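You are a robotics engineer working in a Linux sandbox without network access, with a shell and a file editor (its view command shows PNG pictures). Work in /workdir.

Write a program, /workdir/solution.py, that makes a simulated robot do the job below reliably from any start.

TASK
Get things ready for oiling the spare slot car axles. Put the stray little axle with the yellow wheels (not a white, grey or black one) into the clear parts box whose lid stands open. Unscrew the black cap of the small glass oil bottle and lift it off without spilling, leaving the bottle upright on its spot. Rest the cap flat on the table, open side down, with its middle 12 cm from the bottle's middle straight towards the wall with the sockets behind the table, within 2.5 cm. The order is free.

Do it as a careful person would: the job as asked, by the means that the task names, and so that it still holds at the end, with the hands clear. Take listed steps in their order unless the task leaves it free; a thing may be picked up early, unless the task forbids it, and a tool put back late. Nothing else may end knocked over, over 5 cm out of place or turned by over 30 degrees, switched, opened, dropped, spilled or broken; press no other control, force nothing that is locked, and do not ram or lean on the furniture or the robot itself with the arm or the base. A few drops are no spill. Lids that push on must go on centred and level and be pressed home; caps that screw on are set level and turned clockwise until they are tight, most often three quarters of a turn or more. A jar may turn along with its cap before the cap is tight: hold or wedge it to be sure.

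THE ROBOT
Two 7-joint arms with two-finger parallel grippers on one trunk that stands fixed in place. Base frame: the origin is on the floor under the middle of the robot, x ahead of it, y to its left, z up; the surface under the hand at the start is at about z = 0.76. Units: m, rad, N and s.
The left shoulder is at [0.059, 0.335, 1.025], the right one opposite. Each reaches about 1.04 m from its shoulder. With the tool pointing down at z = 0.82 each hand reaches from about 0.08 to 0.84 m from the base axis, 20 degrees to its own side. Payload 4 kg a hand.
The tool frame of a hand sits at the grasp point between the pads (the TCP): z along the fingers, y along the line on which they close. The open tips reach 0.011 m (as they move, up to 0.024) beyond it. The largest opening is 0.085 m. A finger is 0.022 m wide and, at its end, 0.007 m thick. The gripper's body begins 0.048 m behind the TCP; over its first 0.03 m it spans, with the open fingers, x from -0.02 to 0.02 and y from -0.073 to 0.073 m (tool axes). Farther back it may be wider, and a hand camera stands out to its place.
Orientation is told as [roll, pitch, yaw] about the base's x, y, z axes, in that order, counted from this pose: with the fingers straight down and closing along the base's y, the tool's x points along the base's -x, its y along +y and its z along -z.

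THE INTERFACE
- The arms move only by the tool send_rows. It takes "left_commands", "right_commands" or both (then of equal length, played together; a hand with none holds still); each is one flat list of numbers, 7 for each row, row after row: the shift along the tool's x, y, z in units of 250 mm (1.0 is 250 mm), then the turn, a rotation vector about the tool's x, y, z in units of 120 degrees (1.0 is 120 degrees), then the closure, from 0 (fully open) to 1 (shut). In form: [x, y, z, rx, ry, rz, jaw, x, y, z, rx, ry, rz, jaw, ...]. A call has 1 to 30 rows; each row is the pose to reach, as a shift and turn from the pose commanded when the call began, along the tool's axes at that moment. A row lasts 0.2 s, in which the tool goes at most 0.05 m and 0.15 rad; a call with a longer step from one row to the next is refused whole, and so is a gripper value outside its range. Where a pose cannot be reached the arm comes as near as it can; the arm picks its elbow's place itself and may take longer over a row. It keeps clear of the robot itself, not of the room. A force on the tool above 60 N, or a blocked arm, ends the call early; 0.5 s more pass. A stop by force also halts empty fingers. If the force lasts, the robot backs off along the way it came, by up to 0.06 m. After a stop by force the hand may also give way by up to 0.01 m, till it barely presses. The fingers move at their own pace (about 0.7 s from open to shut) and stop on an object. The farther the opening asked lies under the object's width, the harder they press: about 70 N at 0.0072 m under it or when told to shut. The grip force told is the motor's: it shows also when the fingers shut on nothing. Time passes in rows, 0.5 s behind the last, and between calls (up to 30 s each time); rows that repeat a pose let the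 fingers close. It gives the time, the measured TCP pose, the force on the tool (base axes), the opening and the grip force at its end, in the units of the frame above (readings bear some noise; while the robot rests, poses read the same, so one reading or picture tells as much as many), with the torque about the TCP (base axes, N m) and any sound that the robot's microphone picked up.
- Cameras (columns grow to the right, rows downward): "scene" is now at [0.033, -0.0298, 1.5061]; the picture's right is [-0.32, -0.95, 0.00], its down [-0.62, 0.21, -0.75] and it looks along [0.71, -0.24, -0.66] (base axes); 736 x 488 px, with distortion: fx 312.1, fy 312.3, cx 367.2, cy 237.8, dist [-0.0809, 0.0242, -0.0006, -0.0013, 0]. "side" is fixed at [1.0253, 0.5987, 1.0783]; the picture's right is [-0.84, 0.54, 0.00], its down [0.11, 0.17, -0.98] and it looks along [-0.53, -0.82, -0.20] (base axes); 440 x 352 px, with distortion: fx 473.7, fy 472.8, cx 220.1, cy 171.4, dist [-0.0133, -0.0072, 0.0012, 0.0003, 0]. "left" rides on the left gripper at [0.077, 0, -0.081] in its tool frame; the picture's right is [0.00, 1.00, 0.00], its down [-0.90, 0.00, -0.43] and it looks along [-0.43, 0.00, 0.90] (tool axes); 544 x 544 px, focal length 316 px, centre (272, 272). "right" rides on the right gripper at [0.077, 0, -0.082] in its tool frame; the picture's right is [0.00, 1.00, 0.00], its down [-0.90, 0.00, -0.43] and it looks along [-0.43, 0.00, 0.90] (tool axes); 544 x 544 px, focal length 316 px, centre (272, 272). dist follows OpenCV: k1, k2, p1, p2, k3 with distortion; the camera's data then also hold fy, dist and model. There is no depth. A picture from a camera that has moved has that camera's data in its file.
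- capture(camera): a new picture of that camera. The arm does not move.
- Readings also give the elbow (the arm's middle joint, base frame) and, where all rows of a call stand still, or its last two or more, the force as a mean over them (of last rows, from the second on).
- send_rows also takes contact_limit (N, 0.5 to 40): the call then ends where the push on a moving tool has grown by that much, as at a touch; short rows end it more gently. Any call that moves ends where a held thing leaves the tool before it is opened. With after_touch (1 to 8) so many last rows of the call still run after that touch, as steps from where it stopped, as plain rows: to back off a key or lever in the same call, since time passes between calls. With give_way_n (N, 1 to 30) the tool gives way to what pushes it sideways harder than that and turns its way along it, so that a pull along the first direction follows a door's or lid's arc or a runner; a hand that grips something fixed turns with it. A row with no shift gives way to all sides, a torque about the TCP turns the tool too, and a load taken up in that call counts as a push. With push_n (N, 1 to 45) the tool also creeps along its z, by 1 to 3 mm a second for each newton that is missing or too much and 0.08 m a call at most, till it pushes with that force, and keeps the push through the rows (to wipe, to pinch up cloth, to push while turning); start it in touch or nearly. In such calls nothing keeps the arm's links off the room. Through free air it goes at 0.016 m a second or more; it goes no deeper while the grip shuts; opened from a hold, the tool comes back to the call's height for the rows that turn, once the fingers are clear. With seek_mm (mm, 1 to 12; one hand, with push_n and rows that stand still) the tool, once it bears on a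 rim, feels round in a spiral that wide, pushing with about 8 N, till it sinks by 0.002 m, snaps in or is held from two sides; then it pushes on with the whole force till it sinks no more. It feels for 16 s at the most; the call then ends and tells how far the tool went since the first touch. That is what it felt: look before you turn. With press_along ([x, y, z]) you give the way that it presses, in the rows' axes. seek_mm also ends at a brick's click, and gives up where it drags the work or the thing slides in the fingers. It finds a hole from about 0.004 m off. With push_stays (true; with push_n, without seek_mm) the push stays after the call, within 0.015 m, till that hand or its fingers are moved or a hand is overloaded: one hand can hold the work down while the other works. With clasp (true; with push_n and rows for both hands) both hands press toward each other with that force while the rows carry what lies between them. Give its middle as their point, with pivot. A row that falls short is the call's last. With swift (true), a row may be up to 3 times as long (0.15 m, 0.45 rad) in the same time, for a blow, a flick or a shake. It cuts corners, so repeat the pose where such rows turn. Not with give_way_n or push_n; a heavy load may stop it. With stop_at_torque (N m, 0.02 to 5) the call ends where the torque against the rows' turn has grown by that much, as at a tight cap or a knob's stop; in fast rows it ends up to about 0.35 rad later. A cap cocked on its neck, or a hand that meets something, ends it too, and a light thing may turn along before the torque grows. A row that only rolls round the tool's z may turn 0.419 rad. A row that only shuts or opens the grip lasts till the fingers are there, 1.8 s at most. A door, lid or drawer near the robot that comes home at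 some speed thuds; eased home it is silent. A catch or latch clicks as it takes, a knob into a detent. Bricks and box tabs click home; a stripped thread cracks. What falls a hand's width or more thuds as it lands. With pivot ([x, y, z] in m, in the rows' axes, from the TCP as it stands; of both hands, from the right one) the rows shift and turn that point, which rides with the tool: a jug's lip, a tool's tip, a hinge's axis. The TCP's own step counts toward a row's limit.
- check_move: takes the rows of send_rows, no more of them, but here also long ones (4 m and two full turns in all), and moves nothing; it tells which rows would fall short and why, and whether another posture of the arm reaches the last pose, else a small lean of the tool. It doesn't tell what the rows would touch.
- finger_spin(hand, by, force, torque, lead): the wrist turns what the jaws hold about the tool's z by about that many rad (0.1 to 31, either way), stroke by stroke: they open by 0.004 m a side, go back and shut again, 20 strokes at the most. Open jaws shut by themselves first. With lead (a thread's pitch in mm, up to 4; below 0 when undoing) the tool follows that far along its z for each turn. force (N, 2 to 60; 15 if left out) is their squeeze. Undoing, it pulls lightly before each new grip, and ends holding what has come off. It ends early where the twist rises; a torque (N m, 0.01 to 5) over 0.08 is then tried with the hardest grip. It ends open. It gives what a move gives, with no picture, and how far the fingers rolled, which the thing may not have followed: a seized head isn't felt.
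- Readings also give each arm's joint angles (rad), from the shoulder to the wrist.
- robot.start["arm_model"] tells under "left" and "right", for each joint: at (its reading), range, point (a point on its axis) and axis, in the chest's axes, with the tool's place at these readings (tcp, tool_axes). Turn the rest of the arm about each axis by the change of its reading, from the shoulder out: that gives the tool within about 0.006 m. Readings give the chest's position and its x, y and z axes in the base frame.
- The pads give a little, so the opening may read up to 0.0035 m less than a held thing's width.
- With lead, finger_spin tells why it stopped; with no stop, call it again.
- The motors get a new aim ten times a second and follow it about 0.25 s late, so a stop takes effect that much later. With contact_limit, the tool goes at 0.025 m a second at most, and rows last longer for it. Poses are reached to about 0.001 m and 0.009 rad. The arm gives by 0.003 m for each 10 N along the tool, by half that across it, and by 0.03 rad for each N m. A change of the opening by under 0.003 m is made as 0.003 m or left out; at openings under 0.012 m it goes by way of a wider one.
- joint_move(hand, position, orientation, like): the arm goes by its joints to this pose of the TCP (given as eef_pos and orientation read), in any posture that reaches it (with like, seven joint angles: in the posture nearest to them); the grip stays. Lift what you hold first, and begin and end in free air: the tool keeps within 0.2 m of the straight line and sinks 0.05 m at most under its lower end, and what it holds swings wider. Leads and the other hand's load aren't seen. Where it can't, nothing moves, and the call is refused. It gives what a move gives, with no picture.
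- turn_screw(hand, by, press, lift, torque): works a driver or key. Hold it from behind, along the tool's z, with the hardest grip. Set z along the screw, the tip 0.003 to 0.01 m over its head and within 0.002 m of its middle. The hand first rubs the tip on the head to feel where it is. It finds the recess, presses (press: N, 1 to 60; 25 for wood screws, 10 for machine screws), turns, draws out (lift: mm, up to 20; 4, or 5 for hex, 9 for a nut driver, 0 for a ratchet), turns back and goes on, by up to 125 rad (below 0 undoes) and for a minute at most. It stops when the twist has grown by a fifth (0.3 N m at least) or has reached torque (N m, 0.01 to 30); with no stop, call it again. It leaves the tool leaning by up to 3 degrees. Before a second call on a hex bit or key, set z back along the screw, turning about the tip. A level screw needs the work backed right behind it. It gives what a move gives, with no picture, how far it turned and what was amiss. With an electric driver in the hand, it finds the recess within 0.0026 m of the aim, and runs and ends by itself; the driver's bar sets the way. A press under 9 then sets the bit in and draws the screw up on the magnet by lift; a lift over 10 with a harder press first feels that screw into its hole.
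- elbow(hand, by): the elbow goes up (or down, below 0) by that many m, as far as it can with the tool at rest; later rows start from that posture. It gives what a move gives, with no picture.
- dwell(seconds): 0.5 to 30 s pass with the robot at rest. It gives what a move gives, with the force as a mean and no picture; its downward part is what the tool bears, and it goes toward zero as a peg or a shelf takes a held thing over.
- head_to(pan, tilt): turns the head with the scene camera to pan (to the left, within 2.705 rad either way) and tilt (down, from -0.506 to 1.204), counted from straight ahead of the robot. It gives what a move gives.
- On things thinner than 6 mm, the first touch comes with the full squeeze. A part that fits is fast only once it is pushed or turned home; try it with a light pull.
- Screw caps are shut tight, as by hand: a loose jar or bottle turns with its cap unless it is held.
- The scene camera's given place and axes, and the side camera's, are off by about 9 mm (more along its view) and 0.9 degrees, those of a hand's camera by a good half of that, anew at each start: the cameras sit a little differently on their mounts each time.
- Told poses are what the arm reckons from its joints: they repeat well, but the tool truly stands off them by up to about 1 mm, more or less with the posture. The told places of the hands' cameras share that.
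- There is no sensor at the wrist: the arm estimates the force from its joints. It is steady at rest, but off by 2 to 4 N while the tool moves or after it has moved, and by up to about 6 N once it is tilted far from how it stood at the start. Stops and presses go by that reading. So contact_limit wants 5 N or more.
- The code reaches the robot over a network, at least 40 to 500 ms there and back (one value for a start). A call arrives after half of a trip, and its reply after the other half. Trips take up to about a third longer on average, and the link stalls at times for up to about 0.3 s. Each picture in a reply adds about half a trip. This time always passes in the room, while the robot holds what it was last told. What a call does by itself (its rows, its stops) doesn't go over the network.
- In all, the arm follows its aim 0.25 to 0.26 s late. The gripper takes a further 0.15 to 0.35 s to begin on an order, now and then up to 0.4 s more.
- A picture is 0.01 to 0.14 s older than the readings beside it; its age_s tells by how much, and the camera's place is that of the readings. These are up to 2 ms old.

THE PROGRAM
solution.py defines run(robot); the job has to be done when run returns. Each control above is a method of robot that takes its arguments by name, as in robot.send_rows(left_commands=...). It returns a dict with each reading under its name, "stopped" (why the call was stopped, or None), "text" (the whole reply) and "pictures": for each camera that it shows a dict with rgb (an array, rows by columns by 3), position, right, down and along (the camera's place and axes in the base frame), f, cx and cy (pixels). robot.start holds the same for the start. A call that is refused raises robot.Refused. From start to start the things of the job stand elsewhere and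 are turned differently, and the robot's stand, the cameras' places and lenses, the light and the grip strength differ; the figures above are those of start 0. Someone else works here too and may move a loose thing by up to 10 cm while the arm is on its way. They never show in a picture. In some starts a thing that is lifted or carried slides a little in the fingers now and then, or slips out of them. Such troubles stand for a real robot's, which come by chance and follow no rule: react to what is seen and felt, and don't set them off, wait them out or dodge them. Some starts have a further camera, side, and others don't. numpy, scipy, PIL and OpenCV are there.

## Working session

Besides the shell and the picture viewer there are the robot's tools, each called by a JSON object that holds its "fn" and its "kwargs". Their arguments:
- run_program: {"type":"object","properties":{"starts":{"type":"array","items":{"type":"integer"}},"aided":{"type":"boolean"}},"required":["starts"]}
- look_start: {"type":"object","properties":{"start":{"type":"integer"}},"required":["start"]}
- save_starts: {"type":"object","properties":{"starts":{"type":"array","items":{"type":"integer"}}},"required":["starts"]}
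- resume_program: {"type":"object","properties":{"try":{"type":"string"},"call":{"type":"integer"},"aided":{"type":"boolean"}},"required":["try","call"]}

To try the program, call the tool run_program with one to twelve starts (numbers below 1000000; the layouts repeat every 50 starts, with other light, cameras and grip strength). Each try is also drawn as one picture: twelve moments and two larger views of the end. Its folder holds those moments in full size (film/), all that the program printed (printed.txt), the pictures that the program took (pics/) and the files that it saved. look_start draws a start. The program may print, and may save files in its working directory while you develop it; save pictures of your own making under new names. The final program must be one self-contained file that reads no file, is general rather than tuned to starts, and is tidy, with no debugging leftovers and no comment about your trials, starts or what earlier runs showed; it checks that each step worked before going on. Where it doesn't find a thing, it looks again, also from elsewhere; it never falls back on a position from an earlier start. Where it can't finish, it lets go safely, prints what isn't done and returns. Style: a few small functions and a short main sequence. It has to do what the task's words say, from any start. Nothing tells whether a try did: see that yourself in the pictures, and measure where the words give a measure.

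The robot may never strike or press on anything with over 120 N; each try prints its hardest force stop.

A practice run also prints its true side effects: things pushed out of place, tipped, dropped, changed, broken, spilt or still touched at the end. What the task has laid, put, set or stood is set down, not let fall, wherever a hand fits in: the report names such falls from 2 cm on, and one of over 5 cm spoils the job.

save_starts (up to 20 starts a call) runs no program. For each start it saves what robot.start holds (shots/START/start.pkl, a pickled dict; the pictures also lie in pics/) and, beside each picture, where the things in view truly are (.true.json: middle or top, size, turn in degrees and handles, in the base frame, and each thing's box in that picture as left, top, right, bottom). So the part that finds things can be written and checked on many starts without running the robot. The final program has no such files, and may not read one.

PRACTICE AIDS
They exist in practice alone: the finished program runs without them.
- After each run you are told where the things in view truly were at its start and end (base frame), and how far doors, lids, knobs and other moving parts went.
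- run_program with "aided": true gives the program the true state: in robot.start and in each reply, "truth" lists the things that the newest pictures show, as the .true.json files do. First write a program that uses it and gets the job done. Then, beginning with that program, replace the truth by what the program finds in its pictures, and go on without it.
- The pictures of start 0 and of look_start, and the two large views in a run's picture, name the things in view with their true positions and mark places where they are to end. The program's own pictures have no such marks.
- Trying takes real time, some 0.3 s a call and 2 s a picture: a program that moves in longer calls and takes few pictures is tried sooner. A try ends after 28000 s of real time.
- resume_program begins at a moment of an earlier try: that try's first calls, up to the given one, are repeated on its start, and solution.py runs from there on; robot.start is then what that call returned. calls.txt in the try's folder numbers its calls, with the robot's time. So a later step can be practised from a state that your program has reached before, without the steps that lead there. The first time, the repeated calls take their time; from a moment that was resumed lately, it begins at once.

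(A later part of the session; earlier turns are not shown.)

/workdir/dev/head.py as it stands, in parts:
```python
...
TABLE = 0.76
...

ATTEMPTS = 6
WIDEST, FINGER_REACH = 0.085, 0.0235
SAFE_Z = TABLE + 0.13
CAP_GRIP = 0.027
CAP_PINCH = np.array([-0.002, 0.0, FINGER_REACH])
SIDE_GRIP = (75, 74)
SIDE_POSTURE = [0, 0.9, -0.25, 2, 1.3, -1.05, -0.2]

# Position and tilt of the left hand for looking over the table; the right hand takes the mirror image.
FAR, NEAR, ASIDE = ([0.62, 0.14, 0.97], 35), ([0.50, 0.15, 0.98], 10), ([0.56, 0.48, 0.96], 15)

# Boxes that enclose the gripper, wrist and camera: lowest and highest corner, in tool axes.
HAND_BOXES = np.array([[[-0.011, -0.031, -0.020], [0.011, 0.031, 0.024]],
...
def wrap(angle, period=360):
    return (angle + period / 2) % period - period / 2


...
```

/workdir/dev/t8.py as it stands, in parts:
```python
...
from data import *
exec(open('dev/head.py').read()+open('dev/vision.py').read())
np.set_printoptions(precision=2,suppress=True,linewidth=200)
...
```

```bash
cd /workdir && python3 - <<'E'
h=open('dev/head.py').read()
i,j=h.index("ATTEMPTS = 6"),h.index("# Position and tilt")
h=h[:i]+'''ATTEMPTS = 6
WIDEST, FINGER_REACH = 0.085, 0.0235
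SAFE_Z, SWING_Z = TABLE + 0.13, TABLE + 0.19

# The right hand holds the bottle from the side: its heading and tilt, its last approach and its joint angles.
SIDE_GRIP, SIDE_STANDOFF, SIDE_POSTURE = (75, 74), 0.07, [0, 0.9, -0.25, 2, 1.3, -1.05, -0.2]
# The left hand works from above: its heading, where it watches the bottle from, and its grip's height over the cap's rim.
CAP_HEADING, BOTTLE_SIGHT, CAP_GRIP = 30, np.array([0.026, 0.015, 0.14]), 0.027
# Where in tool axes the middle of a cap lies that is picked off the table.
CAP_PINCH = np.array([-0.002, 0.0, FINGER_REACH])

'''+h[j:]
open('dev/head.py','w').write(h)
E
cat > dev/lint.py <<'E'
import dis,builtins,types,re
src=open('/workdir/solution.py').read(); G={}; code=compile(src,'solution.py','exec'); exec(code,G)
def walk(c):
    for i in dis.get_instructions(c):
        if i.opname=='LOAD_GLOBAL' and i.argval not in G and not hasattr(builtins,i.argval): print('UNDEFINED',i.argval,c.co_name)
    for k in c.co_consts:
        if isinstance(k,types.CodeType): walk(k)
walk(code)
for n in G:
    if not n.startswith('__') and n!='run' and len(re.findall(r'\b'+n+r'\b',src))<2: print('unused',n)
print(len(src.splitlines()),'lines')
E
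cat > dev/build.sh <<'E'
cd /workdir; cat dev/head.py dev/vision.py dev/motion.py dev/main.py > solution.py; [ "$1" = final ] || cat $1 dev/wrap.py >> solution.py; python3 dev/lint.py
E
sh dev/build.sh
```

```text
unused time
769 lines
```

{"fn": "run_program", "kwargs": {"starts": [31]}}

```text
start 31: the program ran to its end; ended at 173 s after 71 calls; force stops 0; side effects: none; picture: runs/016_start31/film.png
truly, at the start (base frame, m): front axle middle [0.593, -0.173, 0.764], turned 6.0 degrees; parts box middle [0.879, -0.053, 0.77], turned -90.0 degrees; axle oil bottle middle [0.59, 0.03, 0.8], turned -90.0 degrees; lid middle [0.59, 0.03, 0.834], turned -90.0 degrees; work table front strip top [0.625, -0.05, 0.76], turned -90.0 degrees; throttle plunger middle [0.872, 0.22, 0.81], slid to -0.0 (shut 0.0, open 0.013)
truly, at the end (base frame, m): front axle middle [0.894, -0.017, 0.776], turned -93.0 degrees; parts box middle [0.879, -0.053, 0.77], turned -90.0 degrees; axle oil bottle middle [0.59, 0.03, 0.8], turned -89.0 degrees; lid middle [0.711, 0.03, 0.769], turned 61.0 degrees; work table front strip top [0.625, -0.05, 0.76], turned -90.0 degrees; slot car middle [0.83, 0.455, 0.778], turned 90.0 degrees; parts brush middle [0.83, -0.56, 0.768], turned -82.0 degrees; slot car middle [0.875, 0.445, 0.778], turned 90.0 degrees; pit board middle [0.875, 0.45, 0.764], turned -90.0 degrees; pliers middle [0.892, -0.55, 0.768], turned -96.0 degrees; rear wheelset middle [0.888, -0.355, 0.769], turned -115.0 degrees; slot car middle [0.92, 0.458, 0.777], turned 90.0 degrees; parts tray middle [0.875, -0.32, 0.767], turned -90.0 degrees; motor armature middle [0.896, -0.312, 0.768], turned -70.0 degrees; sponge middle [0.85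, -0.74, 0.776]; throttle plunger middle [0.872, 0.22, 0.81], slid to -0.0 (shut 0.0, open 0.013)
truly, parts that move: throttle plunger slides from 0 (shut) to 13 (open) mm: -0 at the start, -0 to -0 on the way, -0 at the end
Done: axle in the box
Done: bottle open and upright on its spot
Done: cap at rest behind the bottle
```

```bash
cd /workdir && python3 - <<'E'
import re
for l in open('runs/016_start31/log.txt'):
    if 'look ' in l[:9]: continue
    b=re.findall(r'\[[^\]]*\]',l); h=l.split()
    print(h[0],h[1][:9],h[3],re.sub(r'(\.\d\d)\d+',r'\1',b[0]).replace(' ',''),b[3].replace(' ',''))
E
```

```text
10.1 swing l [0.61,0.14,0.97] [0.7,0.4,0.4,1.8,0.2,0.4,-0.6]
20.7 swing r [0.61,-0.14,0.96] [0.7,0.4,0.4,1.8,0.2,0.4,-0.6]
24.3 visit l [0.49,0.15,0.98] [0.6,0.3,0.2,1.7,-0.0,1.0,-0.4]
26.8 visit r [0.50,-0.14,0.98] [0.6,0.3,0.2,1.7,-0.0,1.0,-0.4]
31.0 visit r [0.55,-0.48,0.96] [-0.2,0.4,0.2,1.7,-0.3,0.8,0.5]
33.3 look_at_b l [0.61,0.04,0.89] [0.6,0.9,0.3,1.0,-0.2,1.3,-0.9]
37.4 visit l [0.55,0.48,0.96] [-0.3,0.4,0.1,1.7,-0.2,0.8,0.5]
41.3 pick_axle r [0.59,-0.16,0.88] [0.2,0.7,-0.2,1.3,0.1,1.1,1.3]
43.5 pick_axle r [0.59,-0.16,0.81] [0.2,0.8,-0.2,1.4,0.1,0.9,1.3]
45.7 pick_axle r [0.59,-0.16,0.78] [0.2,0.9,-0.2,1.4,0.1,0.9,1.3]
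47.5 grip r [0.59,-0.16,0.78] [0.2,0.9,-0.2,1.4,0.1,0.9,1.3]
48.7 rise r [0.59,-0.16,0.81] [0.2,0.8,-0.2,1.4,0.1,0.9,1.3]
52.8 travel r [0.82,-0.01,0.81] [0.7,1.2,0.6,1.0,-0.4,0.4,-0.3]
54.9 lay_in_bo r [0.88,-0.01,0.81] [0.6,1.3,0.6,0.6,-0.4,0.7,-0.4]
56.8 set_down r [0.88,-0.01,0.80] [0.6,1.3,0.6,0.6,-0.4,0.7,-0.4]
58.5 grip r [0.88,-0.01,0.80] [0.6,1.3,0.6,0.6,-0.4,0.7,-0.4]
60.0 rise r [0.88,-0.01,0.82] [0.6,1.3,0.6,0.6,-0.4,0.7,-0.4]
61.6 lay_in_bo r [0.82,-0.01,0.81] [0.7,1.1,0.6,1.0,-0.4,0.4,-0.4]
63.8 rise r [0.82,-0.01,0.89] [0.8,1.1,0.6,1.0,-0.4,0.6,-0.3]
67.1 visit r [0.50,-0.15,0.98] [0.9,0.4,0.6,1.7,-0.2,1.0,-0.2]
70.2 visit l [0.49,0.14,0.98] [0.5,0.3,0.1,1.7,0.1,1.0,-0.5]
73.8 visit r [0.55,-0.48,0.95] [0.1,0.5,0.6,1.7,-0.5,0.9,0.7]
76.0 look_at_b l [0.61,0.04,0.89] [0.6,0.9,0.2,1.0,-0.1,1.3,-0.9]
86.3 swing r [0.52,-0.22,0.94] [-0.4,0.8,0.1,1.9,1.8,-1.5,-0.4]
88.3 hold_bott r [0.54,-0.12,0.83] [-0.2,1.1,0.0,1.9,1.5,-1.3,-0.2]
89.6 look_at_b l [0.61,0.04,0.90] [0.5,0.9,0.2,1.0,-0.1,1.3,-0.9]
91.8 hold_bott r [0.57,-0.04,0.80] [-0.0,1.1,-0.0,1.8,1.4,-1.2,-0.2]
93.0 look_at_b l [0.61,0.04,0.90] [0.5,0.9,0.2,1.0,-0.1,1.3,-0.9]
96.2 hold_bott r [0.58,0.02,0.78] [0.1,1.2,-0.1,1.7,1.3,-1.1,-0.2]
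98.2 grip r [0.58,0.02,0.78] [0.1,1.2,-0.1,1.7,1.3,-1.1,-0.2]
100.6 grip r [0.58,0.02,0.78] [0.1,1.2,-0.1,1.7,1.3,-1.1,-0.2]
102.3 unscrew l [0.58,0.03,0.88] [0.6,0.8,0.2,1.1,-0.1,1.2,-1.0]
104.2 unscrew l [0.58,0.03,0.85] [0.6,0.9,0.2,1.1,-0.1,1.1,-0.9]
129.8 unscrew l [0.58,0.03,0.86] [0.8,0.9,0.6,1.1,-0.5,1.2,-2.8]
131.5 unscrew l [0.58,0.03,0.87] [0.8,0.9,0.6,1.1,-0.5,1.3,-2.8]
136.3 lower_cap l [0.66,0.02,0.87] [0.5,1.0,0.2,0.7,-0.1,1.4,-0.8]
138.2 lower_cap l [0.70,0.03,0.80] [0.4,1.3,0.1,0.4,-0.1,1.4,-0.4]
140.8 set_down l [0.70,0.02,0.78] [0.5,1.3,0.1,0.4,-0.1,1.4,-0.4]
142.5 grip l [0.71,0.02,0.78] [0.5,1.3,0.1,0.4,-0.1,1.4,-0.4]
144.3 rise l [0.69,0.03,0.89] [0.4,1.2,0.1,0.4,-0.1,1.6,-0.4]
145.7 set_down r [0.58,0.02,0.78] [0.1,1.2,-0.1,1.7,1.3,-1.1,-0.2]
147.3 grip r [0.58,0.02,0.78] [0.1,1.2,-0.1,1.7,1.3,-1.1,-0.2]
149.2 grip r [0.58,0.02,0.78] [0.1,1.2,-0.1,1.7,1.3,-1.1,-0.2]
151.3 release r [0.57,-0.04,0.80] [-0.0,1.1,-0.1,1.8,1.4,-1.2,-0.2]
153.4 rise r [0.57,-0.04,0.89] [-0.0,0.9,-0.1,1.9,1.4,-1.2,-0.3]
154.9 rise r [0.57,-0.04,0.94] [-0.0,0.8,-0.1,1.9,1.5,-1.2,-0.4]
161.7 swing r [0.55,-0.48,0.95] [-0.5,0.4,-0.2,1.7,-0.0,0.8,0.3]
163.5 travel l [0.70,0.03,0.83] [0.5,1.1,0.2,0.8,-0.1,1.1,-0.6]
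166.8 travel l [0.71,0.02,0.82] [0.4,1.1,-0.1,0.8,0.0,1.1,0.4]
169.2 rise l [0.71,0.02,0.89] [0.4,1.0,-0.1,0.7,0.0,1.3,0.4]
173.2 visit l [0.56,0.48,0.95] [-0.3,0.4,0.0,1.6,-0.1,0.8,0.4]
```

{"fn": "run_program", "kwargs": {"starts": [32,33,34,35,36,37,38,300]}}

```text
start 32: the program ran to its end; ended at 151 s after 72 calls; force stops 0; side effects: none; picture: runs/017_start32/film.png
truly, at the start (base frame, m): front axle middle [0.622, -0.169, 0.764], turned -102.0 degrees; parts box middle [0.779, -0.003, 0.77], turned -90.0 degrees; axle oil bottle middle [0.49, 0.08, 0.8], turned -90.0 degrees; lid middle [0.49, 0.08, 0.834], turned -90.0 degrees; work table front strip top [0.525, 0.0, 0.76], turned -90.0 degrees; throttle plunger middle [0.772, 0.27, 0.81], slid to -0.0 (shut 0.0, open 0.013)
truly, at the end (base frame, m): front axle middle [0.794, 0.033, 0.776], turned -93.0 degrees; parts box middle [0.779, -0.003, 0.77], turned -90.0 degrees; axle oil bottle middle [0.49, 0.08, 0.8], turned -89.0 degrees; lid middle [0.61, 0.081, 0.769], turned 59.0 degrees; work table front strip top [0.525, 0.0, 0.76], turned -90.0 degrees; slot car middle [0.73, 0.505, 0.778], turned 90.0 degrees; parts brush middle [0.73, -0.51, 0.768], turned -82.0 degrees; slot car middle [0.775, 0.495, 0.778], turned 90.0 degrees; pit board middle [0.775, 0.5, 0.764], turned -90.0 degrees; pliers middle [0.792, -0.5, 0.768], turned -96.0 degrees; slot car middle [0.82, 0.508, 0.777], turned 90.0 degrees; throttle plunger middle [0.772, 0.27, 0.81], slid to -0.0 (shut 0.0, open 0.013); sponge middle [0.75, -0.69, 0.776]; scorched armature middle [0.749, -0.268, 0.768], turned -98.0 degrees; rear wheelset middle [0.788, -0.305, 0.769], turned -115.0 degrees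; speed controller middle [0.78, 0.27, 0.779], turned -90.0 degrees
truly, parts that move: throttle plunger slides from 0 (shut) to 13 (open) mm: -0 at the start, -0 to -0 on the way, -0 at the end; parts box lid turns from 0 (shut) to 172 (open) degrees: 172 at the start, 172 to 172 on the way, 172 at the end
Done: axle in the box
Done: bottle open and upright on its spot
Done: cap at rest behind the bottle

start 33: the program ran to its end; ended at 164 s after 76 calls; force stops 0; side effects: none; picture: runs/017_start33/film.png
truly, at the start (base frame, m): front axle middle [0.593, -0.32, 0.764], turned -173.0 degrees; parts box middle [0.829, -0.003, 0.77], turned -90.0 degrees; axle oil bottle middle [0.54, 0.08, 0.8], turned -90.0 degrees; lid middle [0.54, 0.08, 0.834], turned -90.0 degrees; work table front strip top [0.575, 0.0, 0.76], turned -90.0 degrees; scorched armature middle [0.799, -0.268, 0.768], turned -98.0 degrees; split tyre middle [0.805, -0.235, 0.767], turned -90.0 degrees; parts tray middle [0.825, -0.27, 0.767], turned -90.0 degrees; chipped motor magnet middle [0.843, -0.225, 0.768], turned -90.0 degrees; motor armature middle [0.846, -0.262, 0.768], turned -70.0 degrees; motor armature middle [0.814, -0.055, 0.765], turned 165.0 degrees; rear wheelset middle [0.838, -0.305, 0.769], turned -115.0 degrees; motor armature middle [0.81, -0.047, 0.765], turned -165.0 degrees; motor armature middle [0.816, -0.045, 0.774], turned -152.0 degrees; motor armature middle [0.824, -0.051, 0.769], turned -101.0 degrees; brush holder middle [0.838, -0.055, 0.769], turned -90.0 degrees
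truly, at the end (base frame, m): parts box middle [0.829, -0.003, 0.77], turned -90.0 degrees; axle oil bottle middle [0.54, 0.08, 0.8], turned -90.0 degrees; lid middle [0.659, 0.08, 0.769], turned 57.0 degrees; work table front strip top [0.575, 0.0, 0.76], turned -90.0 degrees; slot car middle [0.78, 0.505, 0.778], turned 90.0 degrees; parts brush middle [0.78, -0.51, 0.768], turned -82.0 degrees; slot car middle [0.825, 0.495, 0.778], turned 90.0 degrees; pit board middle [0.825, 0.5, 0.764], turned -90.0 degrees; pliers middle [0.842, -0.5, 0.768], turned -96.0 degrees; slot car middle [0.87, 0.508, 0.777], turned 90.0 degrees; sponge middle [0.8, -0.69, 0.776]; throttle plunger middle [0.822, 0.27, 0.81], slid to -0.0 (shut 0.0, open 0.013); rear wheelset middle [0.838, -0.305, 0.769], turned -115.0 degrees; speed controller middle [0.83, 0.27, 0.779], turned -90.0 degrees; parts tray middle [0.825, -0.27, 0.767], turned -90.0 degrees; cross screwdriver middle [0.77, 0.77, 0.775], turned -85.0 degrees
truly, parts that move: throttle plunger slides from 0 (shut) to 13 (open) mm: -0 at the start, -0 to -0 on the way, -0 at the end
Done: axle in the box
Done: bottle open and upright on its spot
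Done: cap at rest behind the bottle

start 34: the program ran to its end; ended at 165 s after 76 calls; force stops 0; side effects: none; picture: runs/017_start34/film.png
truly, at the start (base frame, m): front axle middle [0.526, -0.322, 0.764], turned 158.0 degrees; parts box middle [0.779, -0.003, 0.77], turned -90.0 degrees; axle oil bottle middle [0.49, 0.08, 0.8], turned -90.0 degrees; lid middle [0.49, 0.08, 0.834], turned -90.0 degrees; work table front strip top [0.525, 0.0, 0.76], turned -90.0 degrees; scorched armature middle [0.749, -0.268, 0.768], turned -98.0 degrees; split tyre middle [0.755, -0.235, 0.767], turned -90.0 degrees; parts tray middle [0.775, -0.27, 0.767], turned -90.0 degrees; chipped motor magnet middle [0.793, -0.225, 0.768], turned -90.0 degrees; rear wheelset middle [0.788, -0.305, 0.769], turned -115.0 degrees; motor armature middle [0.796, -0.262, 0.768], turned -70.0 degrees; brush holder middle [0.788, -0.055, 0.769], turned -90.0 degrees; slot car tyre middle [0.758, 0.005, 0.771], turned -75.0 degrees; body clip middle [0.802, -0.05, 0.769], turned -90.0 degrees; parts brush middle [0.73, -0.51, 0.768], turned -82.0 degrees; slot car chassis middle [0.786, -0.015, 0.771], turned -90.0 degrees
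truly, at the end (base frame, m): front axle middle [0.794, 0.033, 0.776], turned 87.0 degrees; parts box middle [0.779, -0.003, 0.77], turned -90.0 degrees; axle oil bottle middle [0.491, 0.08, 0.8], turned -91.0 degrees; lid middle [0.611, 0.081, 0.769], turned 56.0 degrees; work table front strip top [0.525, 0.0, 0.76], turned -90.0 degrees; slot car middle [0.73, 0.505, 0.778], turned 90.0 degrees; parts brush middle [0.73, -0.51, 0.768], turned -82.0 degrees; slot car middle [0.775, 0.495, 0.778], turned 90.0 degrees; pit board middle [0.775, 0.5, 0.764], turned -90.0 degrees; pliers middle [0.792, -0.5, 0.768], turned -96.0 degrees; slot car middle [0.82, 0.508, 0.777], turned 90.0 degrees; throttle plunger middle [0.772, 0.27, 0.81], slid to -0.0 (shut 0.0, open 0.013); sponge middle [0.75, -0.69, 0.776]; scorched armature middle [0.749, -0.268, 0.768], turned -98.0 degrees; rear wheelset middle [0.788, -0.305, 0.769], turned -115.0 degrees; speed controller middle [0.78, 0.27, 0.779], turned -90.0 degrees
truly, parts that move: throttle plunger slides from 0 (shut) to 13 (open) mm: -0 at the start, -0 to -0 on the way, -0 at the end; parts box lid turns from 0 (shut) to 172 (open) degrees: 172 at the start, 172 to 172 on the way, 172 at the end; parts box latch turns from 0 (shut) to 110 (open) degrees: 13 at the start, 13 to 13 on the way, 13 at the end
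Trouble: the right arm refused to move (it found no way there; nothing moved)
Done: axle in the box
Done: bottle open and upright on its spot
Done: cap at rest behind the bottle

start 35: the program ran to its end; ended at 157 s after 72 calls; force stops 0; side effects: none; picture: runs/017_start35/film.png
truly, at the start (base frame, m): front axle middle [0.575, -0.195, 0.764], turned -62.0 degrees; parts box middle [0.779, -0.003, 0.77], turned -90.0 degrees; axle oil bottle middle [0.49, 0.08, 0.8], turned -90.0 degrees; lid middle [0.49, 0.08, 0.834], turned -90.0 degrees; work table front strip top [0.525, 0.0, 0.76], turned -90.0 degrees; throttle plunger middle [0.772, 0.27, 0.81], slid to -0.0 (shut 0.0, open 0.013); speed controller middle [0.78, 0.27, 0.779], turned -90.0 degrees; scorched armature middle [0.749, -0.268, 0.768], turned -98.0 degrees; split tyre middle [0.755, -0.235, 0.767], turned -90.0 degrees; parts tray middle [0.775, -0.27, 0.767], turned -90.0 degrees; tarnished pickup shoe middle [0.764, 0.059, 0.764], turned -6.0 degrees; chipped motor magnet middle [0.793, -0.225, 0.768], turned -90.0 degrees; rear wheelset middle [0.788, -0.305, 0.769], turned -115.0 degrees; motor armature middle [0.796, -0.262, 0.768], turned -70.0 degrees; box divider middle [0.764, 0.037, 0.771], turned -90.0 degrees; purple car rear wheels middle [0.73, 0.485, 0.774], turned to 0.0 degrees (shut 0.0, open 360.0)
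truly, at the end (base frame, m): front axle middle [0.794, 0.032, 0.776], turned -92.0 degrees; parts box middle [0.779, -0.003, 0.77], turned -90.0 degrees; axle oil bottle middle [0.491, 0.08, 0.8], turned -91.0 degrees; lid middle [0.61, 0.079, 0.769], turned 58.0 degrees; work table front strip top [0.525, 0.0, 0.76], turned -90.0 degrees; slot car middle [0.73, 0.505, 0.778], turned 90.0 degrees; parts brush middle [0.73, -0.51, 0.768], turned -82.0 degrees; slot car middle [0.775, 0.495, 0.778], turned 90.0 degrees; pit board middle [0.775, 0.5, 0.764], turned -90.0 degrees; pliers middle [0.792, -0.5, 0.768], turned -96.0 degrees; slot car middle [0.82, 0.508, 0.777], turned 90.0 degrees; throttle plunger middle [0.772, 0.27, 0.81], slid to -0.0 (shut 0.0, open 0.013); sponge middle [0.75, -0.69, 0.776]; scorched armature middle [0.749, -0.268, 0.768], turned -98.0 degrees; rear wheelset middle [0.788, -0.305, 0.769], turned -115.0 degrees; speed controller middle [0.78, 0.27, 0.779], turned -90.0 degrees
truly, parts that move: throttle plunger slides from 0 (shut) to 13 (open) mm: -0 at the start, -0 to -0 on the way, -0 at the end; purple car rear wheels turns from 0 (shut) to 360 (open) degrees: 0 at the start, 0 to 0 on the way, 0 at the end
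Done: axle in the box
Done: bottle open and upright on its spot
Done: cap at rest behind the bottle

start 36: the program ran to its end; ended at 158 s after 71 calls; force stops 0; side effects: none; picture: runs/017_start36/film.png
truly, at the start (base frame, m): front axle middle [0.464, -0.195, 0.764], turned 172.0 degrees; parts box middle [0.779, -0.003, 0.77], turned -90.0 degrees; axle oil bottle middle [0.49, 0.08, 0.8], turned -90.0 degrees; lid middle [0.49, 0.08, 0.834], turned -90.0 degrees; work table front strip top [0.525, 0.0, 0.76], turned -90.0 degrees; throttle plunger middle [0.772, 0.27, 0.81], slid to -0.0 (shut 0.0, open 0.013); speed controller middle [0.78, 0.27, 0.779], turned -90.0 degrees; slot car middle [0.73, 0.505, 0.778], turned 90.0 degrees; motor end bell middle [0.767, 0.031, 0.773], turned -87.0 degrees; motor bulkhead middle [0.766, 0.02, 0.766], turned -6.0 degrees; slot car tyre middle [0.758, 0.005, 0.771], turned -75.0 degrees; controller lead middle [0.843, 0.23, 0.765]; front axle middle [0.786, 0.03, 0.776], turned -83.0 degrees; rear axle middle [0.792, 0.041, 0.773], turned -103.0 degrees
truly, at the end (base frame, m): front axle middle [0.792, 0.032, 0.777], turned 101.0 degrees; parts box middle [0.779, -0.003, 0.77], turned -90.0 degrees; axle oil bottle middle [0.491, 0.08, 0.8], turned -90.0 degrees; lid middle [0.611, 0.08, 0.769], turned 60.0 degrees; work table front strip top [0.525, 0.0, 0.76], turned -90.0 degrees; slot car middle [0.73, 0.505, 0.778], turned 90.0 degrees; parts brush middle [0.73, -0.51, 0.768], turned -82.0 degrees; slot car middle [0.775, 0.495, 0.778], turned 90.0 degrees; pit board middle [0.775, 0.5, 0.764], turned -90.0 degrees; pliers middle [0.792, -0.5, 0.768], turned -96.0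 degrees; slot car middle [0.82, 0.508, 0.777], turned 90.0 degrees; throttle plunger middle [0.772, 0.27, 0.81], slid to -0.0 (shut 0.0, open 0.013); sponge middle [0.75, -0.69, 0.776]; scorched armature middle [0.749, -0.268, 0.768], turned -98.0 degrees; rear wheelset middle [0.788, -0.305, 0.769], turned -115.0 degrees; speed controller middle [0.78, 0.27, 0.779], turned -90.0 degrees
truly, parts that move: throttle plunger slides from 0 (shut) to 13 (open) mm: -0 at the start, -0 to -0 on the way, -0 at the end
Done: axle in the box
Done: bottle open and upright on its spot
Done: cap at rest behind the bottle

start 37: the program ran to its end; ended at 154 s after 72 calls; force stops 0; side effects: none; picture: runs/017_start37/film.png
truly, at the start (base frame, m): front axle middle [0.735, 0.084, 0.764], turned -47.0 degrees; parts box middle [0.879, 0.047, 0.77], turned -90.0 degrees; axle oil bottle middle [0.59, 0.13, 0.8], turned -90.0 degrees; lid middle [0.59, 0.13, 0.834], turned -90.0 degrees; work table front strip top [0.625, 0.05, 0.76], turned -90.0 degrees
truly, at the end (base frame, m): front axle middle [0.894, 0.083, 0.776], turned -93.0 degrees; parts box middle [0.879, 0.047, 0.77], turned -90.0 degrees; axle oil bottle middle [0.59, 0.13, 0.8], turned -90.0 degrees; lid middle [0.71, 0.129, 0.769], turned 60.0 degrees; work table front strip top [0.625, 0.05, 0.76], turned -90.0 degrees; parts brush middle [0.83, -0.46, 0.768], turned -82.0 degrees; slot car middle [0.83, 0.555, 0.778], turned 90.0 degrees; slot car middle [0.875, 0.545, 0.778], turned 90.0 degrees; pit board middle [0.875, 0.55, 0.764], turned -90.0 degrees; sponge middle [0.85, -0.64, 0.776]; pliers middle [0.892, -0.45, 0.768], turned -96.0 degrees; throttle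 plunger middle [0.872, 0.32, 0.81], slid to -0.0 (shut 0.0, open 0.013); speed controller middle [0.88, 0.32, 0.779], turned -90.0 degrees; slot car middle [0.92, 0.558, 0.777], turned 90.0 degrees; scorched armature middle [0.849, -0.218, 0.768], turned -98.0 degrees; rear wheelset middle [0.888, -0.255, 0.769], turned -115.0 degrees
truly, parts that move: throttle plunger slides from 0 (shut) to 13 (open) mm: -0 at the start, -0 to -0 on the way, -0 at the end
Done: axle in the box
Done: bottle open and upright on its spot
Done: cap at rest behind the bottle

start 38: the program ran to its end; ended at 175 s after 76 calls; force stops 0; side effects: none; picture: runs/017_start38/film.png
truly, at the start (base frame, m): front axle middle [0.547, -0.094, 0.764], turned 154.0 degrees; parts box middle [0.829, -0.053, 0.77], turned -90.0 degrees; axle oil bottle middle [0.54, 0.03, 0.8], turned -90.0 degrees; lid middle [0.54, 0.03, 0.834], turned -90.0 degrees; work table front strip top [0.575, -0.05, 0.76], turned -90.0 degrees
truly, at the end (base frame, m): front axle middle [0.843, -0.019, 0.777], turned 92.0 degrees; parts box middle [0.829, -0.053, 0.77], turned -90.0 degrees; axle oil bottle middle [0.539, 0.031, 0.8], turned -88.0 degrees; lid middle [0.66, 0.03, 0.769], turned 61.0 degrees; work table front strip top [0.575, -0.05, 0.76], turned -90.0 degrees; slot car middle [0.78, 0.455, 0.778], turned 90.0 degrees; parts brush middle [0.78, -0.56, 0.768], turned -82.0 degrees; slot car middle [0.825, 0.445, 0.778], turned 90.0 degrees; pit board middle [0.825, 0.45, 0.764], turned -90.0 degrees; pliers middle [0.842, -0.55, 0.768], turned -96.0 degrees; slot car middle [0.87, 0.458, 0.777], turned 90.0 degrees; parts tray middle [0.825, -0.32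, 0.767], turned -90.0 degrees; cross screwdriver middle [0.77, 0.72, 0.775], turned -85.0 degrees; throttle plunger middle [0.822, 0.22, 0.81], slid to -0.0 (shut 0.0, open 0.013); sponge middle [0.8, -0.74, 0.776]; speed controller middle [0.83, 0.22, 0.779], turned -90.0 degrees
truly, parts that move: throttle plunger slides from 0 (shut) to 13 (open) mm: -0 at the start, -0 to -0 on the way, -0 at the end
Done: axle in the box
Done: bottle open and upright on its spot
Done: cap at rest behind the bottle

start 300: the program ran to its end; ended at 174 s after 76 calls; force stops 0; side effects: none; picture: runs/017_start300/film.png
truly, at the start (base frame, m): front axle middle [0.525, -0.274, 0.764], turned 90.0 degrees; parts box middle [0.829, -0.003, 0.77], turned -90.0 degrees; axle oil bottle middle [0.54, 0.08, 0.8], turned -90.0 degrees; lid middle [0.54, 0.08, 0.834], turned -90.0 degrees; work table front strip top [0.575, 0.0, 0.76], turned -90.0 degrees; scorched armature middle [0.799, -0.268, 0.768], turned -98.0 degrees; split tyre middle [0.805, -0.235, 0.767], turned -90.0 degrees
truly, at the end (base frame, m): front axle middle [0.843, 0.031, 0.777], turned 95.0 degrees; parts box middle [0.829, -0.003, 0.77], turned -90.0 degrees; axle oil bottle middle [0.539, 0.08, 0.8], turned -90.0 degrees; lid middle [0.657, 0.078, 0.769], turned 60.0 degrees; work table front strip top [0.575, 0.0, 0.76], turned -90.0 degrees; slot car middle [0.78, 0.505, 0.778], turned 90.0 degrees; parts brush middle [0.78, -0.51, 0.768], turned -82.0 degrees; slot car middle [0.825, 0.495, 0.778], turned 90.0 degrees; pit board middle [0.825, 0.5, 0.764], turned -90.0 degrees; pliers middle [0.842, -0.5, 0.768], turned -96.0 degrees; slot car middle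 [0.87, 0.508, 0.777], turned 90.0 degrees; throttle plunger middle [0.822, 0.27, 0.81], slid to -0.0 (shut 0.0, open 0.013); sponge middle [0.8, -0.69, 0.776]; rear wheelset middle [0.838, -0.305, 0.769], turned -115.0 degrees; speed controller middle [0.83, 0.27, 0.779], turned -90.0 degrees; parts tray middle [0.825, -0.27, 0.767], turned -90.0 degrees
truly, parts that move: throttle plunger slides from 0 (shut) to 13 (open) mm: -0 at the start, -0 to -0 on the way, -0 at the end
Done: axle in the box
Done: bottle open and upright on its spot
Done: cap at rest behind the bottle
```

```bash
cd /workdir && cat > dev/log.py <<'E'
import re,sys
lo,hi=float(sys.argv[2]),float(sys.argv[3]); t=0
for l in open(f'runs/{sys.argv[1]}/log.txt'):
    if l[0]==' ':
        if lo<=t<=hi and 'look' not in l[:9]: print(l.strip()[:60])
        continue
    b=re.findall(r'\[[^\]]*\]',l); h=l.split(); t=float(h[0]); o=eval(b[1]); st=l.split(b[3])[1].strip()
    if lo<=t<=hi: print(h[0],h[1][:9],h[3],re.sub(r'(\.\d\d\d)\d+',r'\1',b[0]).replace(' ',''),round((o[2]*57.3)%360-180),round(o[1]*57.3),l.split(b[2])[1].split()[0],b[3].replace(' ',''),st[:70].replace('None',''))
E
python3 dev/log.py 017_start34 62 88; grep -h "swing joint r" runs/017*/log.txt | awk '$9>1.2' | cut -d' ' -f1,5-7,16-22;  python3 - <<'E'
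import pickle
print(pickle.load(open('/workdir/shots/0/start.pkl','rb'))['arm_model']['right']['range'])
E
```

```text
63.8 visit l [0.499,0.149,0.980] 0 10 0.0853 [0.5,0.3,0.1,1.7,0.0,1.0,-0.4] 
67.3 visit r [0.558,-0.480,0.958] 0 15 0.0853 [0.0,0.4,0.5,1.7,-0.4,0.9,0.7] 
69.2 look_at_b l [0.517,0.095,0.899] 30 0 0.0853 [0.6,0.6,0.2,1.5,-0.1,1.0,-0.9] 
77.4 swing r [0.420,-0.179,0.950] 75 74 0.0853 [-0.4,0.7,0.0,2.3,1.8,-1.3,-0.1] 
79.3 hold_bott r [0.446,-0.074,0.830] 75 74 0.0853 [-0.2,1.1,-0.1,2.2,1.4,-1.2,0.2] 
80.4 look_at_b l [0.516,0.095,0.900] 30 0 0.0853 [0.6,0.6,0.2,1.5,-0.1,1.0,-0.9] 
82.3 hold_bott r [0.470,0.008,0.807] 75 74 0.0853 [-0.0,1.2,-0.2,2.1,1.2,-1.2,0.2] 
83.5 look_at_b l [0.515,0.096,0.9] 30 0 0.0853 [0.6,0.6,0.2,1.5,-0.1,1.0,-0.9] 
86.3 hold_bott r [0.489,0.073,0.787] 75 74 0.0853 [0.1,1.2,-0.3,2.0,1.0,-1.1,0.2] 
86.1 [0.4703, -0.181, 0.9504] [-0.4, 0.7, 0.0, 2.2, 1.8, -1.4, -0.3]
71.4 [0.4203, -0.1789, 0.9504] [-0.4, 0.7, 0.0, 2.3, 1.8, -1.3, -0.1]
80.3 [0.4697, -0.1811, 0.9501] [-0.4, 0.7, 0.0, 2.2, 1.8, -1.4, -0.3]
77.4 [0.4209, -0.1796, 0.9501] [-0.4, 0.7, 0.0, 2.3, 1.8, -1.3, -0.1]
76.0 [0.4206, -0.1792, 0.9502] [-0.4, 0.7, 0.0, 2.3, 1.8, -1.3, -0.1]
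76.4 [0.4209, -0.1786, 0.95] [-0.4, 0.7, 0.0, 2.3, 1.8, -1.3, -0.1]
69.4 [0.5199, -0.1306, 0.9495] [-0.2, 0.8, 0.0, 2.0, 1.6, -1.3, -0.3]
87.3 [0.4704, -0.2296, 0.95] [-0.4, 0.7, 0.1, 2.1, 1.9, -1.5, -0.3]
[[-3.05433, 3.05433], [-2.19911, 2.19911], [-3.05433, 3.05433], [0.03491, 2.53073], [-3.05433, 3.05433], [-2.04204, 2.04204], [-3.05433, 3.05433]]
```

```bash
cd /workdir && grep -n -i -B2 -A2 refus runs/017_start34/calls.txt;  grep -n joint runs/017_start34/calls.txt; python3 dev/log.py 017_start34 0 62 | cut -c1-100; python3 dev/log.py 017_start34 136 170; python3 - <<'E'
import pickle,numpy as np
for n in (34,10,2,0):
    s=pickle.load(open(f'/workdir/shots/{n}/start.pkl','rb')); print(n,s['left_eef_pos'],s['right_eef_pos'],s['left_joint angles'],s['right_joint angles'])
S=[pickle.load(open(f'/workdir/shots/{n}/start.pkl','rb')) for n in range(40)]
for k in ('left_eef_pos','right_eef_pos','left_orientation','right_orientation'):
    a=np.array([s[k] for s in S]); print(k,a.min(0),a.max(0))
E
```

```text
1:1 10.0 s joint_move
3:3 20.5 s joint_move
38:38 77.4 s joint_move
65:65 148.1 s joint_move
75:75 165.3 s joint_move
10.0 swing l [0.619,0.140,0.969] 0 35 0.0853 [0.7,0.4,0.4,1.8,0.2,0.4,-0.6] 
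20.5 swing r [0.620,-0.14,0.970] 0 35 0.0853 [0.7,0.4,0.4,1.8,0.2,0.4,-0.6] 
23.6 visit l [0.499,0.149,0.980] 0 10 0.0853 [0.6,0.3,0.2,1.7,-0.0,1.0,-0.4] 
25.8 visit r [0.499,-0.149,0.979] 0 10 0.0853 [0.6,0.3,0.2,1.7,-0.0,1.0,-0.4] 
29.6 visit r [0.559,-0.481,0.959] 0 15 0.0853 [-0.2,0.4,0.2,1.7,-0.3,0.8,0.5] 
31.5 look_at_b l [0.516,0.095,0.899] 30 0 0.0853 [0.6,0.6,0.3,1.5,-0.2,1.1,-0.8] 
35.2 visit l [0.559,0.480,0.957] 0 15 0.0853 [-0.2,0.4,0.2,1.7,-0.2,0.8,0.5] 
38.4 pick_axle r [0.526,-0.315,0.889] 69 0 0.0463 [-0.0,0.5,-0.1,1.7,0.0,0.9,1.1] 
40.3 pick_axle r [0.527,-0.316,0.819] 69 0 0.0463 [-0.0,0.7,-0.1,1.7,0.0,0.8,1.1] 
42.2 pick_axle r [0.527,-0.316,0.784] 68 0 0.0463 [-0.0,0.7,-0.0,1.8,0.1,0.7,1.1] 
43.9 grip r [0.526,-0.316,0.784] 68 0 0.032 [-0.0,0.7,-0.1,1.8,0.0,0.7,1.1] 
45.2 rise r [0.527,-0.316,0.821] 68 0 0.032 [0.0,0.6,-0.0,1.7,0.0,0.7,1.1] 
48.7 travel r [0.727,0.034,0.822] 0 25 0.032 [0.8,1.1,0.5,1.0,-0.3,0.8,-0.4] 
50.6 lay_in_bo r [0.790,0.035,0.820] 0 25 0.032 [0.7,1.2,0.5,0.6,-0.3,1.0,-0.5] 
52.4 set_down r [0.790,0.034,0.809] 0 25 0.032 [0.7,1.2,0.5,0.6,-0.3,1.0,-0.5] 
53.9 grip r [0.790,0.034,0.809] 0 25 0.0408 [0.7,1.2,0.5,0.6,-0.3,1.0,-0.5] 
55.0 rise r [0.789,0.034,0.829] 0 25 0.0408 [0.7,1.2,0.5,0.6,-0.3,1.0,-0.5] 
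56.4 lay_in_bo r [0.728,0.033,0.822] 0 25 0.0408 [0.8,1.1,0.5,1.0,-0.3,0.8,-0.5] 
58.1 rise r [0.728,0.032,0.889] 0 25 0.0408 [0.8,1.0,0.5,0.9,-0.2,0.9,-0.5] 
60.9 visit r [0.500,-0.150,0.98] 0 10 0.0853 [0.8,0.4,0.5,1.7,-0.1,1.0,-0.3] 
137.5 grip r [0.489,0.073,0.787] 75 74 0.0853 [0.1,1.2,-0.3,2.0,1.0,-1.1,0.2] 
139.5 release r [0.471,0.008,0.807] 75 74 0.0853 [-0.0,1.2,-0.2,2.1,1.2,-1.1,0.2] 
141.4 rise r [0.471,0.008,0.890] 75 74 0.0853 [-0.0,0.9,-0.3,2.2,1.2,-1.1,0.1] 
142.7 rise r [0.471,0.008,0.950] 75 74 0.0853 [-0.1,0.7,-0.3,2.2,1.2,-1.0,-0.1] 
148.1 swing r [0.62,-0.140,0.970] 0 35 0.0853 [0.6,0.4,0.3,1.8,0.4,0.4,-0.7] 
150.2 visit l [0.619,0.140,0.969] 0 35 0.0848 [0.7,0.4,0.4,1.8,0.2,0.4,-0.6] 
153.6 visit r [0.560,-0.479,0.961] 0 15 0.0853 [-0.4,0.4,-0.1,1.6,-0.1,0.8,0.4] 
155.7 travel l [0.610,0.080,0.830] -10 0 0.0848 [0.4,0.9,0.0,1.2,-0.0,1.1,-0.2] 
158.8 travel l [0.611,0.081,0.829] -70 0 0.0848 [0.3,0.9,-0.2,1.2,0.2,1.1,0.7] 
160.9 rise l [0.611,0.08,0.890] -70 0 0.0848 [0.3,0.8,-0.2,1.1,0.2,1.2,0.7] 
162.3 rise l [0.612,0.081,0.950] -70 0 0.0848 [0.3,0.8,-0.2,1.0,0.2,1.4,0.7] 
165.3 swing l [0.559,0.479,0.960] 0 15 0.0848 [-0.4,0.4,-0.1,1.6,-0.0,0.8,0.4] 
34 [0.4254, 0.1743, 1.0885] [0.4917, -0.2309, 1.017] [-0.126, 0.271, -0.702, 1.473, 0.175, 1.461, 2.566] [-0.332, 0.478, -0.86, 1.506, 0.368, 1.326, 2.58]
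10 [0.411, 0.2063, 1.1076] [0.439, -0.1362, 1.0589] [-0.525, 0.316, -1.178, 1.485, 0.291, 1.532, 2.496] [0.0, 0.354, -0.674, 1.464, 0.222, 1.398, 2.461]
2 [0.3979, 0.2314, 1.1114] [0.4217, -0.1839, 1.098] [2.26, -0.454, 1.457, 1.583, 0.45, 1.607, 2.344] [-0.33, 0.311, -0.979, 1.463, 0.258, 1.503, 2.496]
0 [0.5127, 0.181, 1.0476] [0.5043, -0.201, 1.0511] [-0.164, 0.531, -0.827, 1.316, 0.384, 1.457, 2.506] [-0.264, 0.52, -0.92, 1.356, 0.41, 1.461, 2.51]
left_eef_pos [0.3927 0.1418 1.0162] [0.5184 0.3114 1.1241]
right_eef_pos [ 0.3978 -0.2479  1.0164] [ 0.5321 -0.0855  1.123 ]
left_orientation [-0.002 -0.002 -0.004] [0.002 0.002 0.002]
right_orientation [-0.002 -0.002 -0.007] [0.002 0.002 0.002]
```

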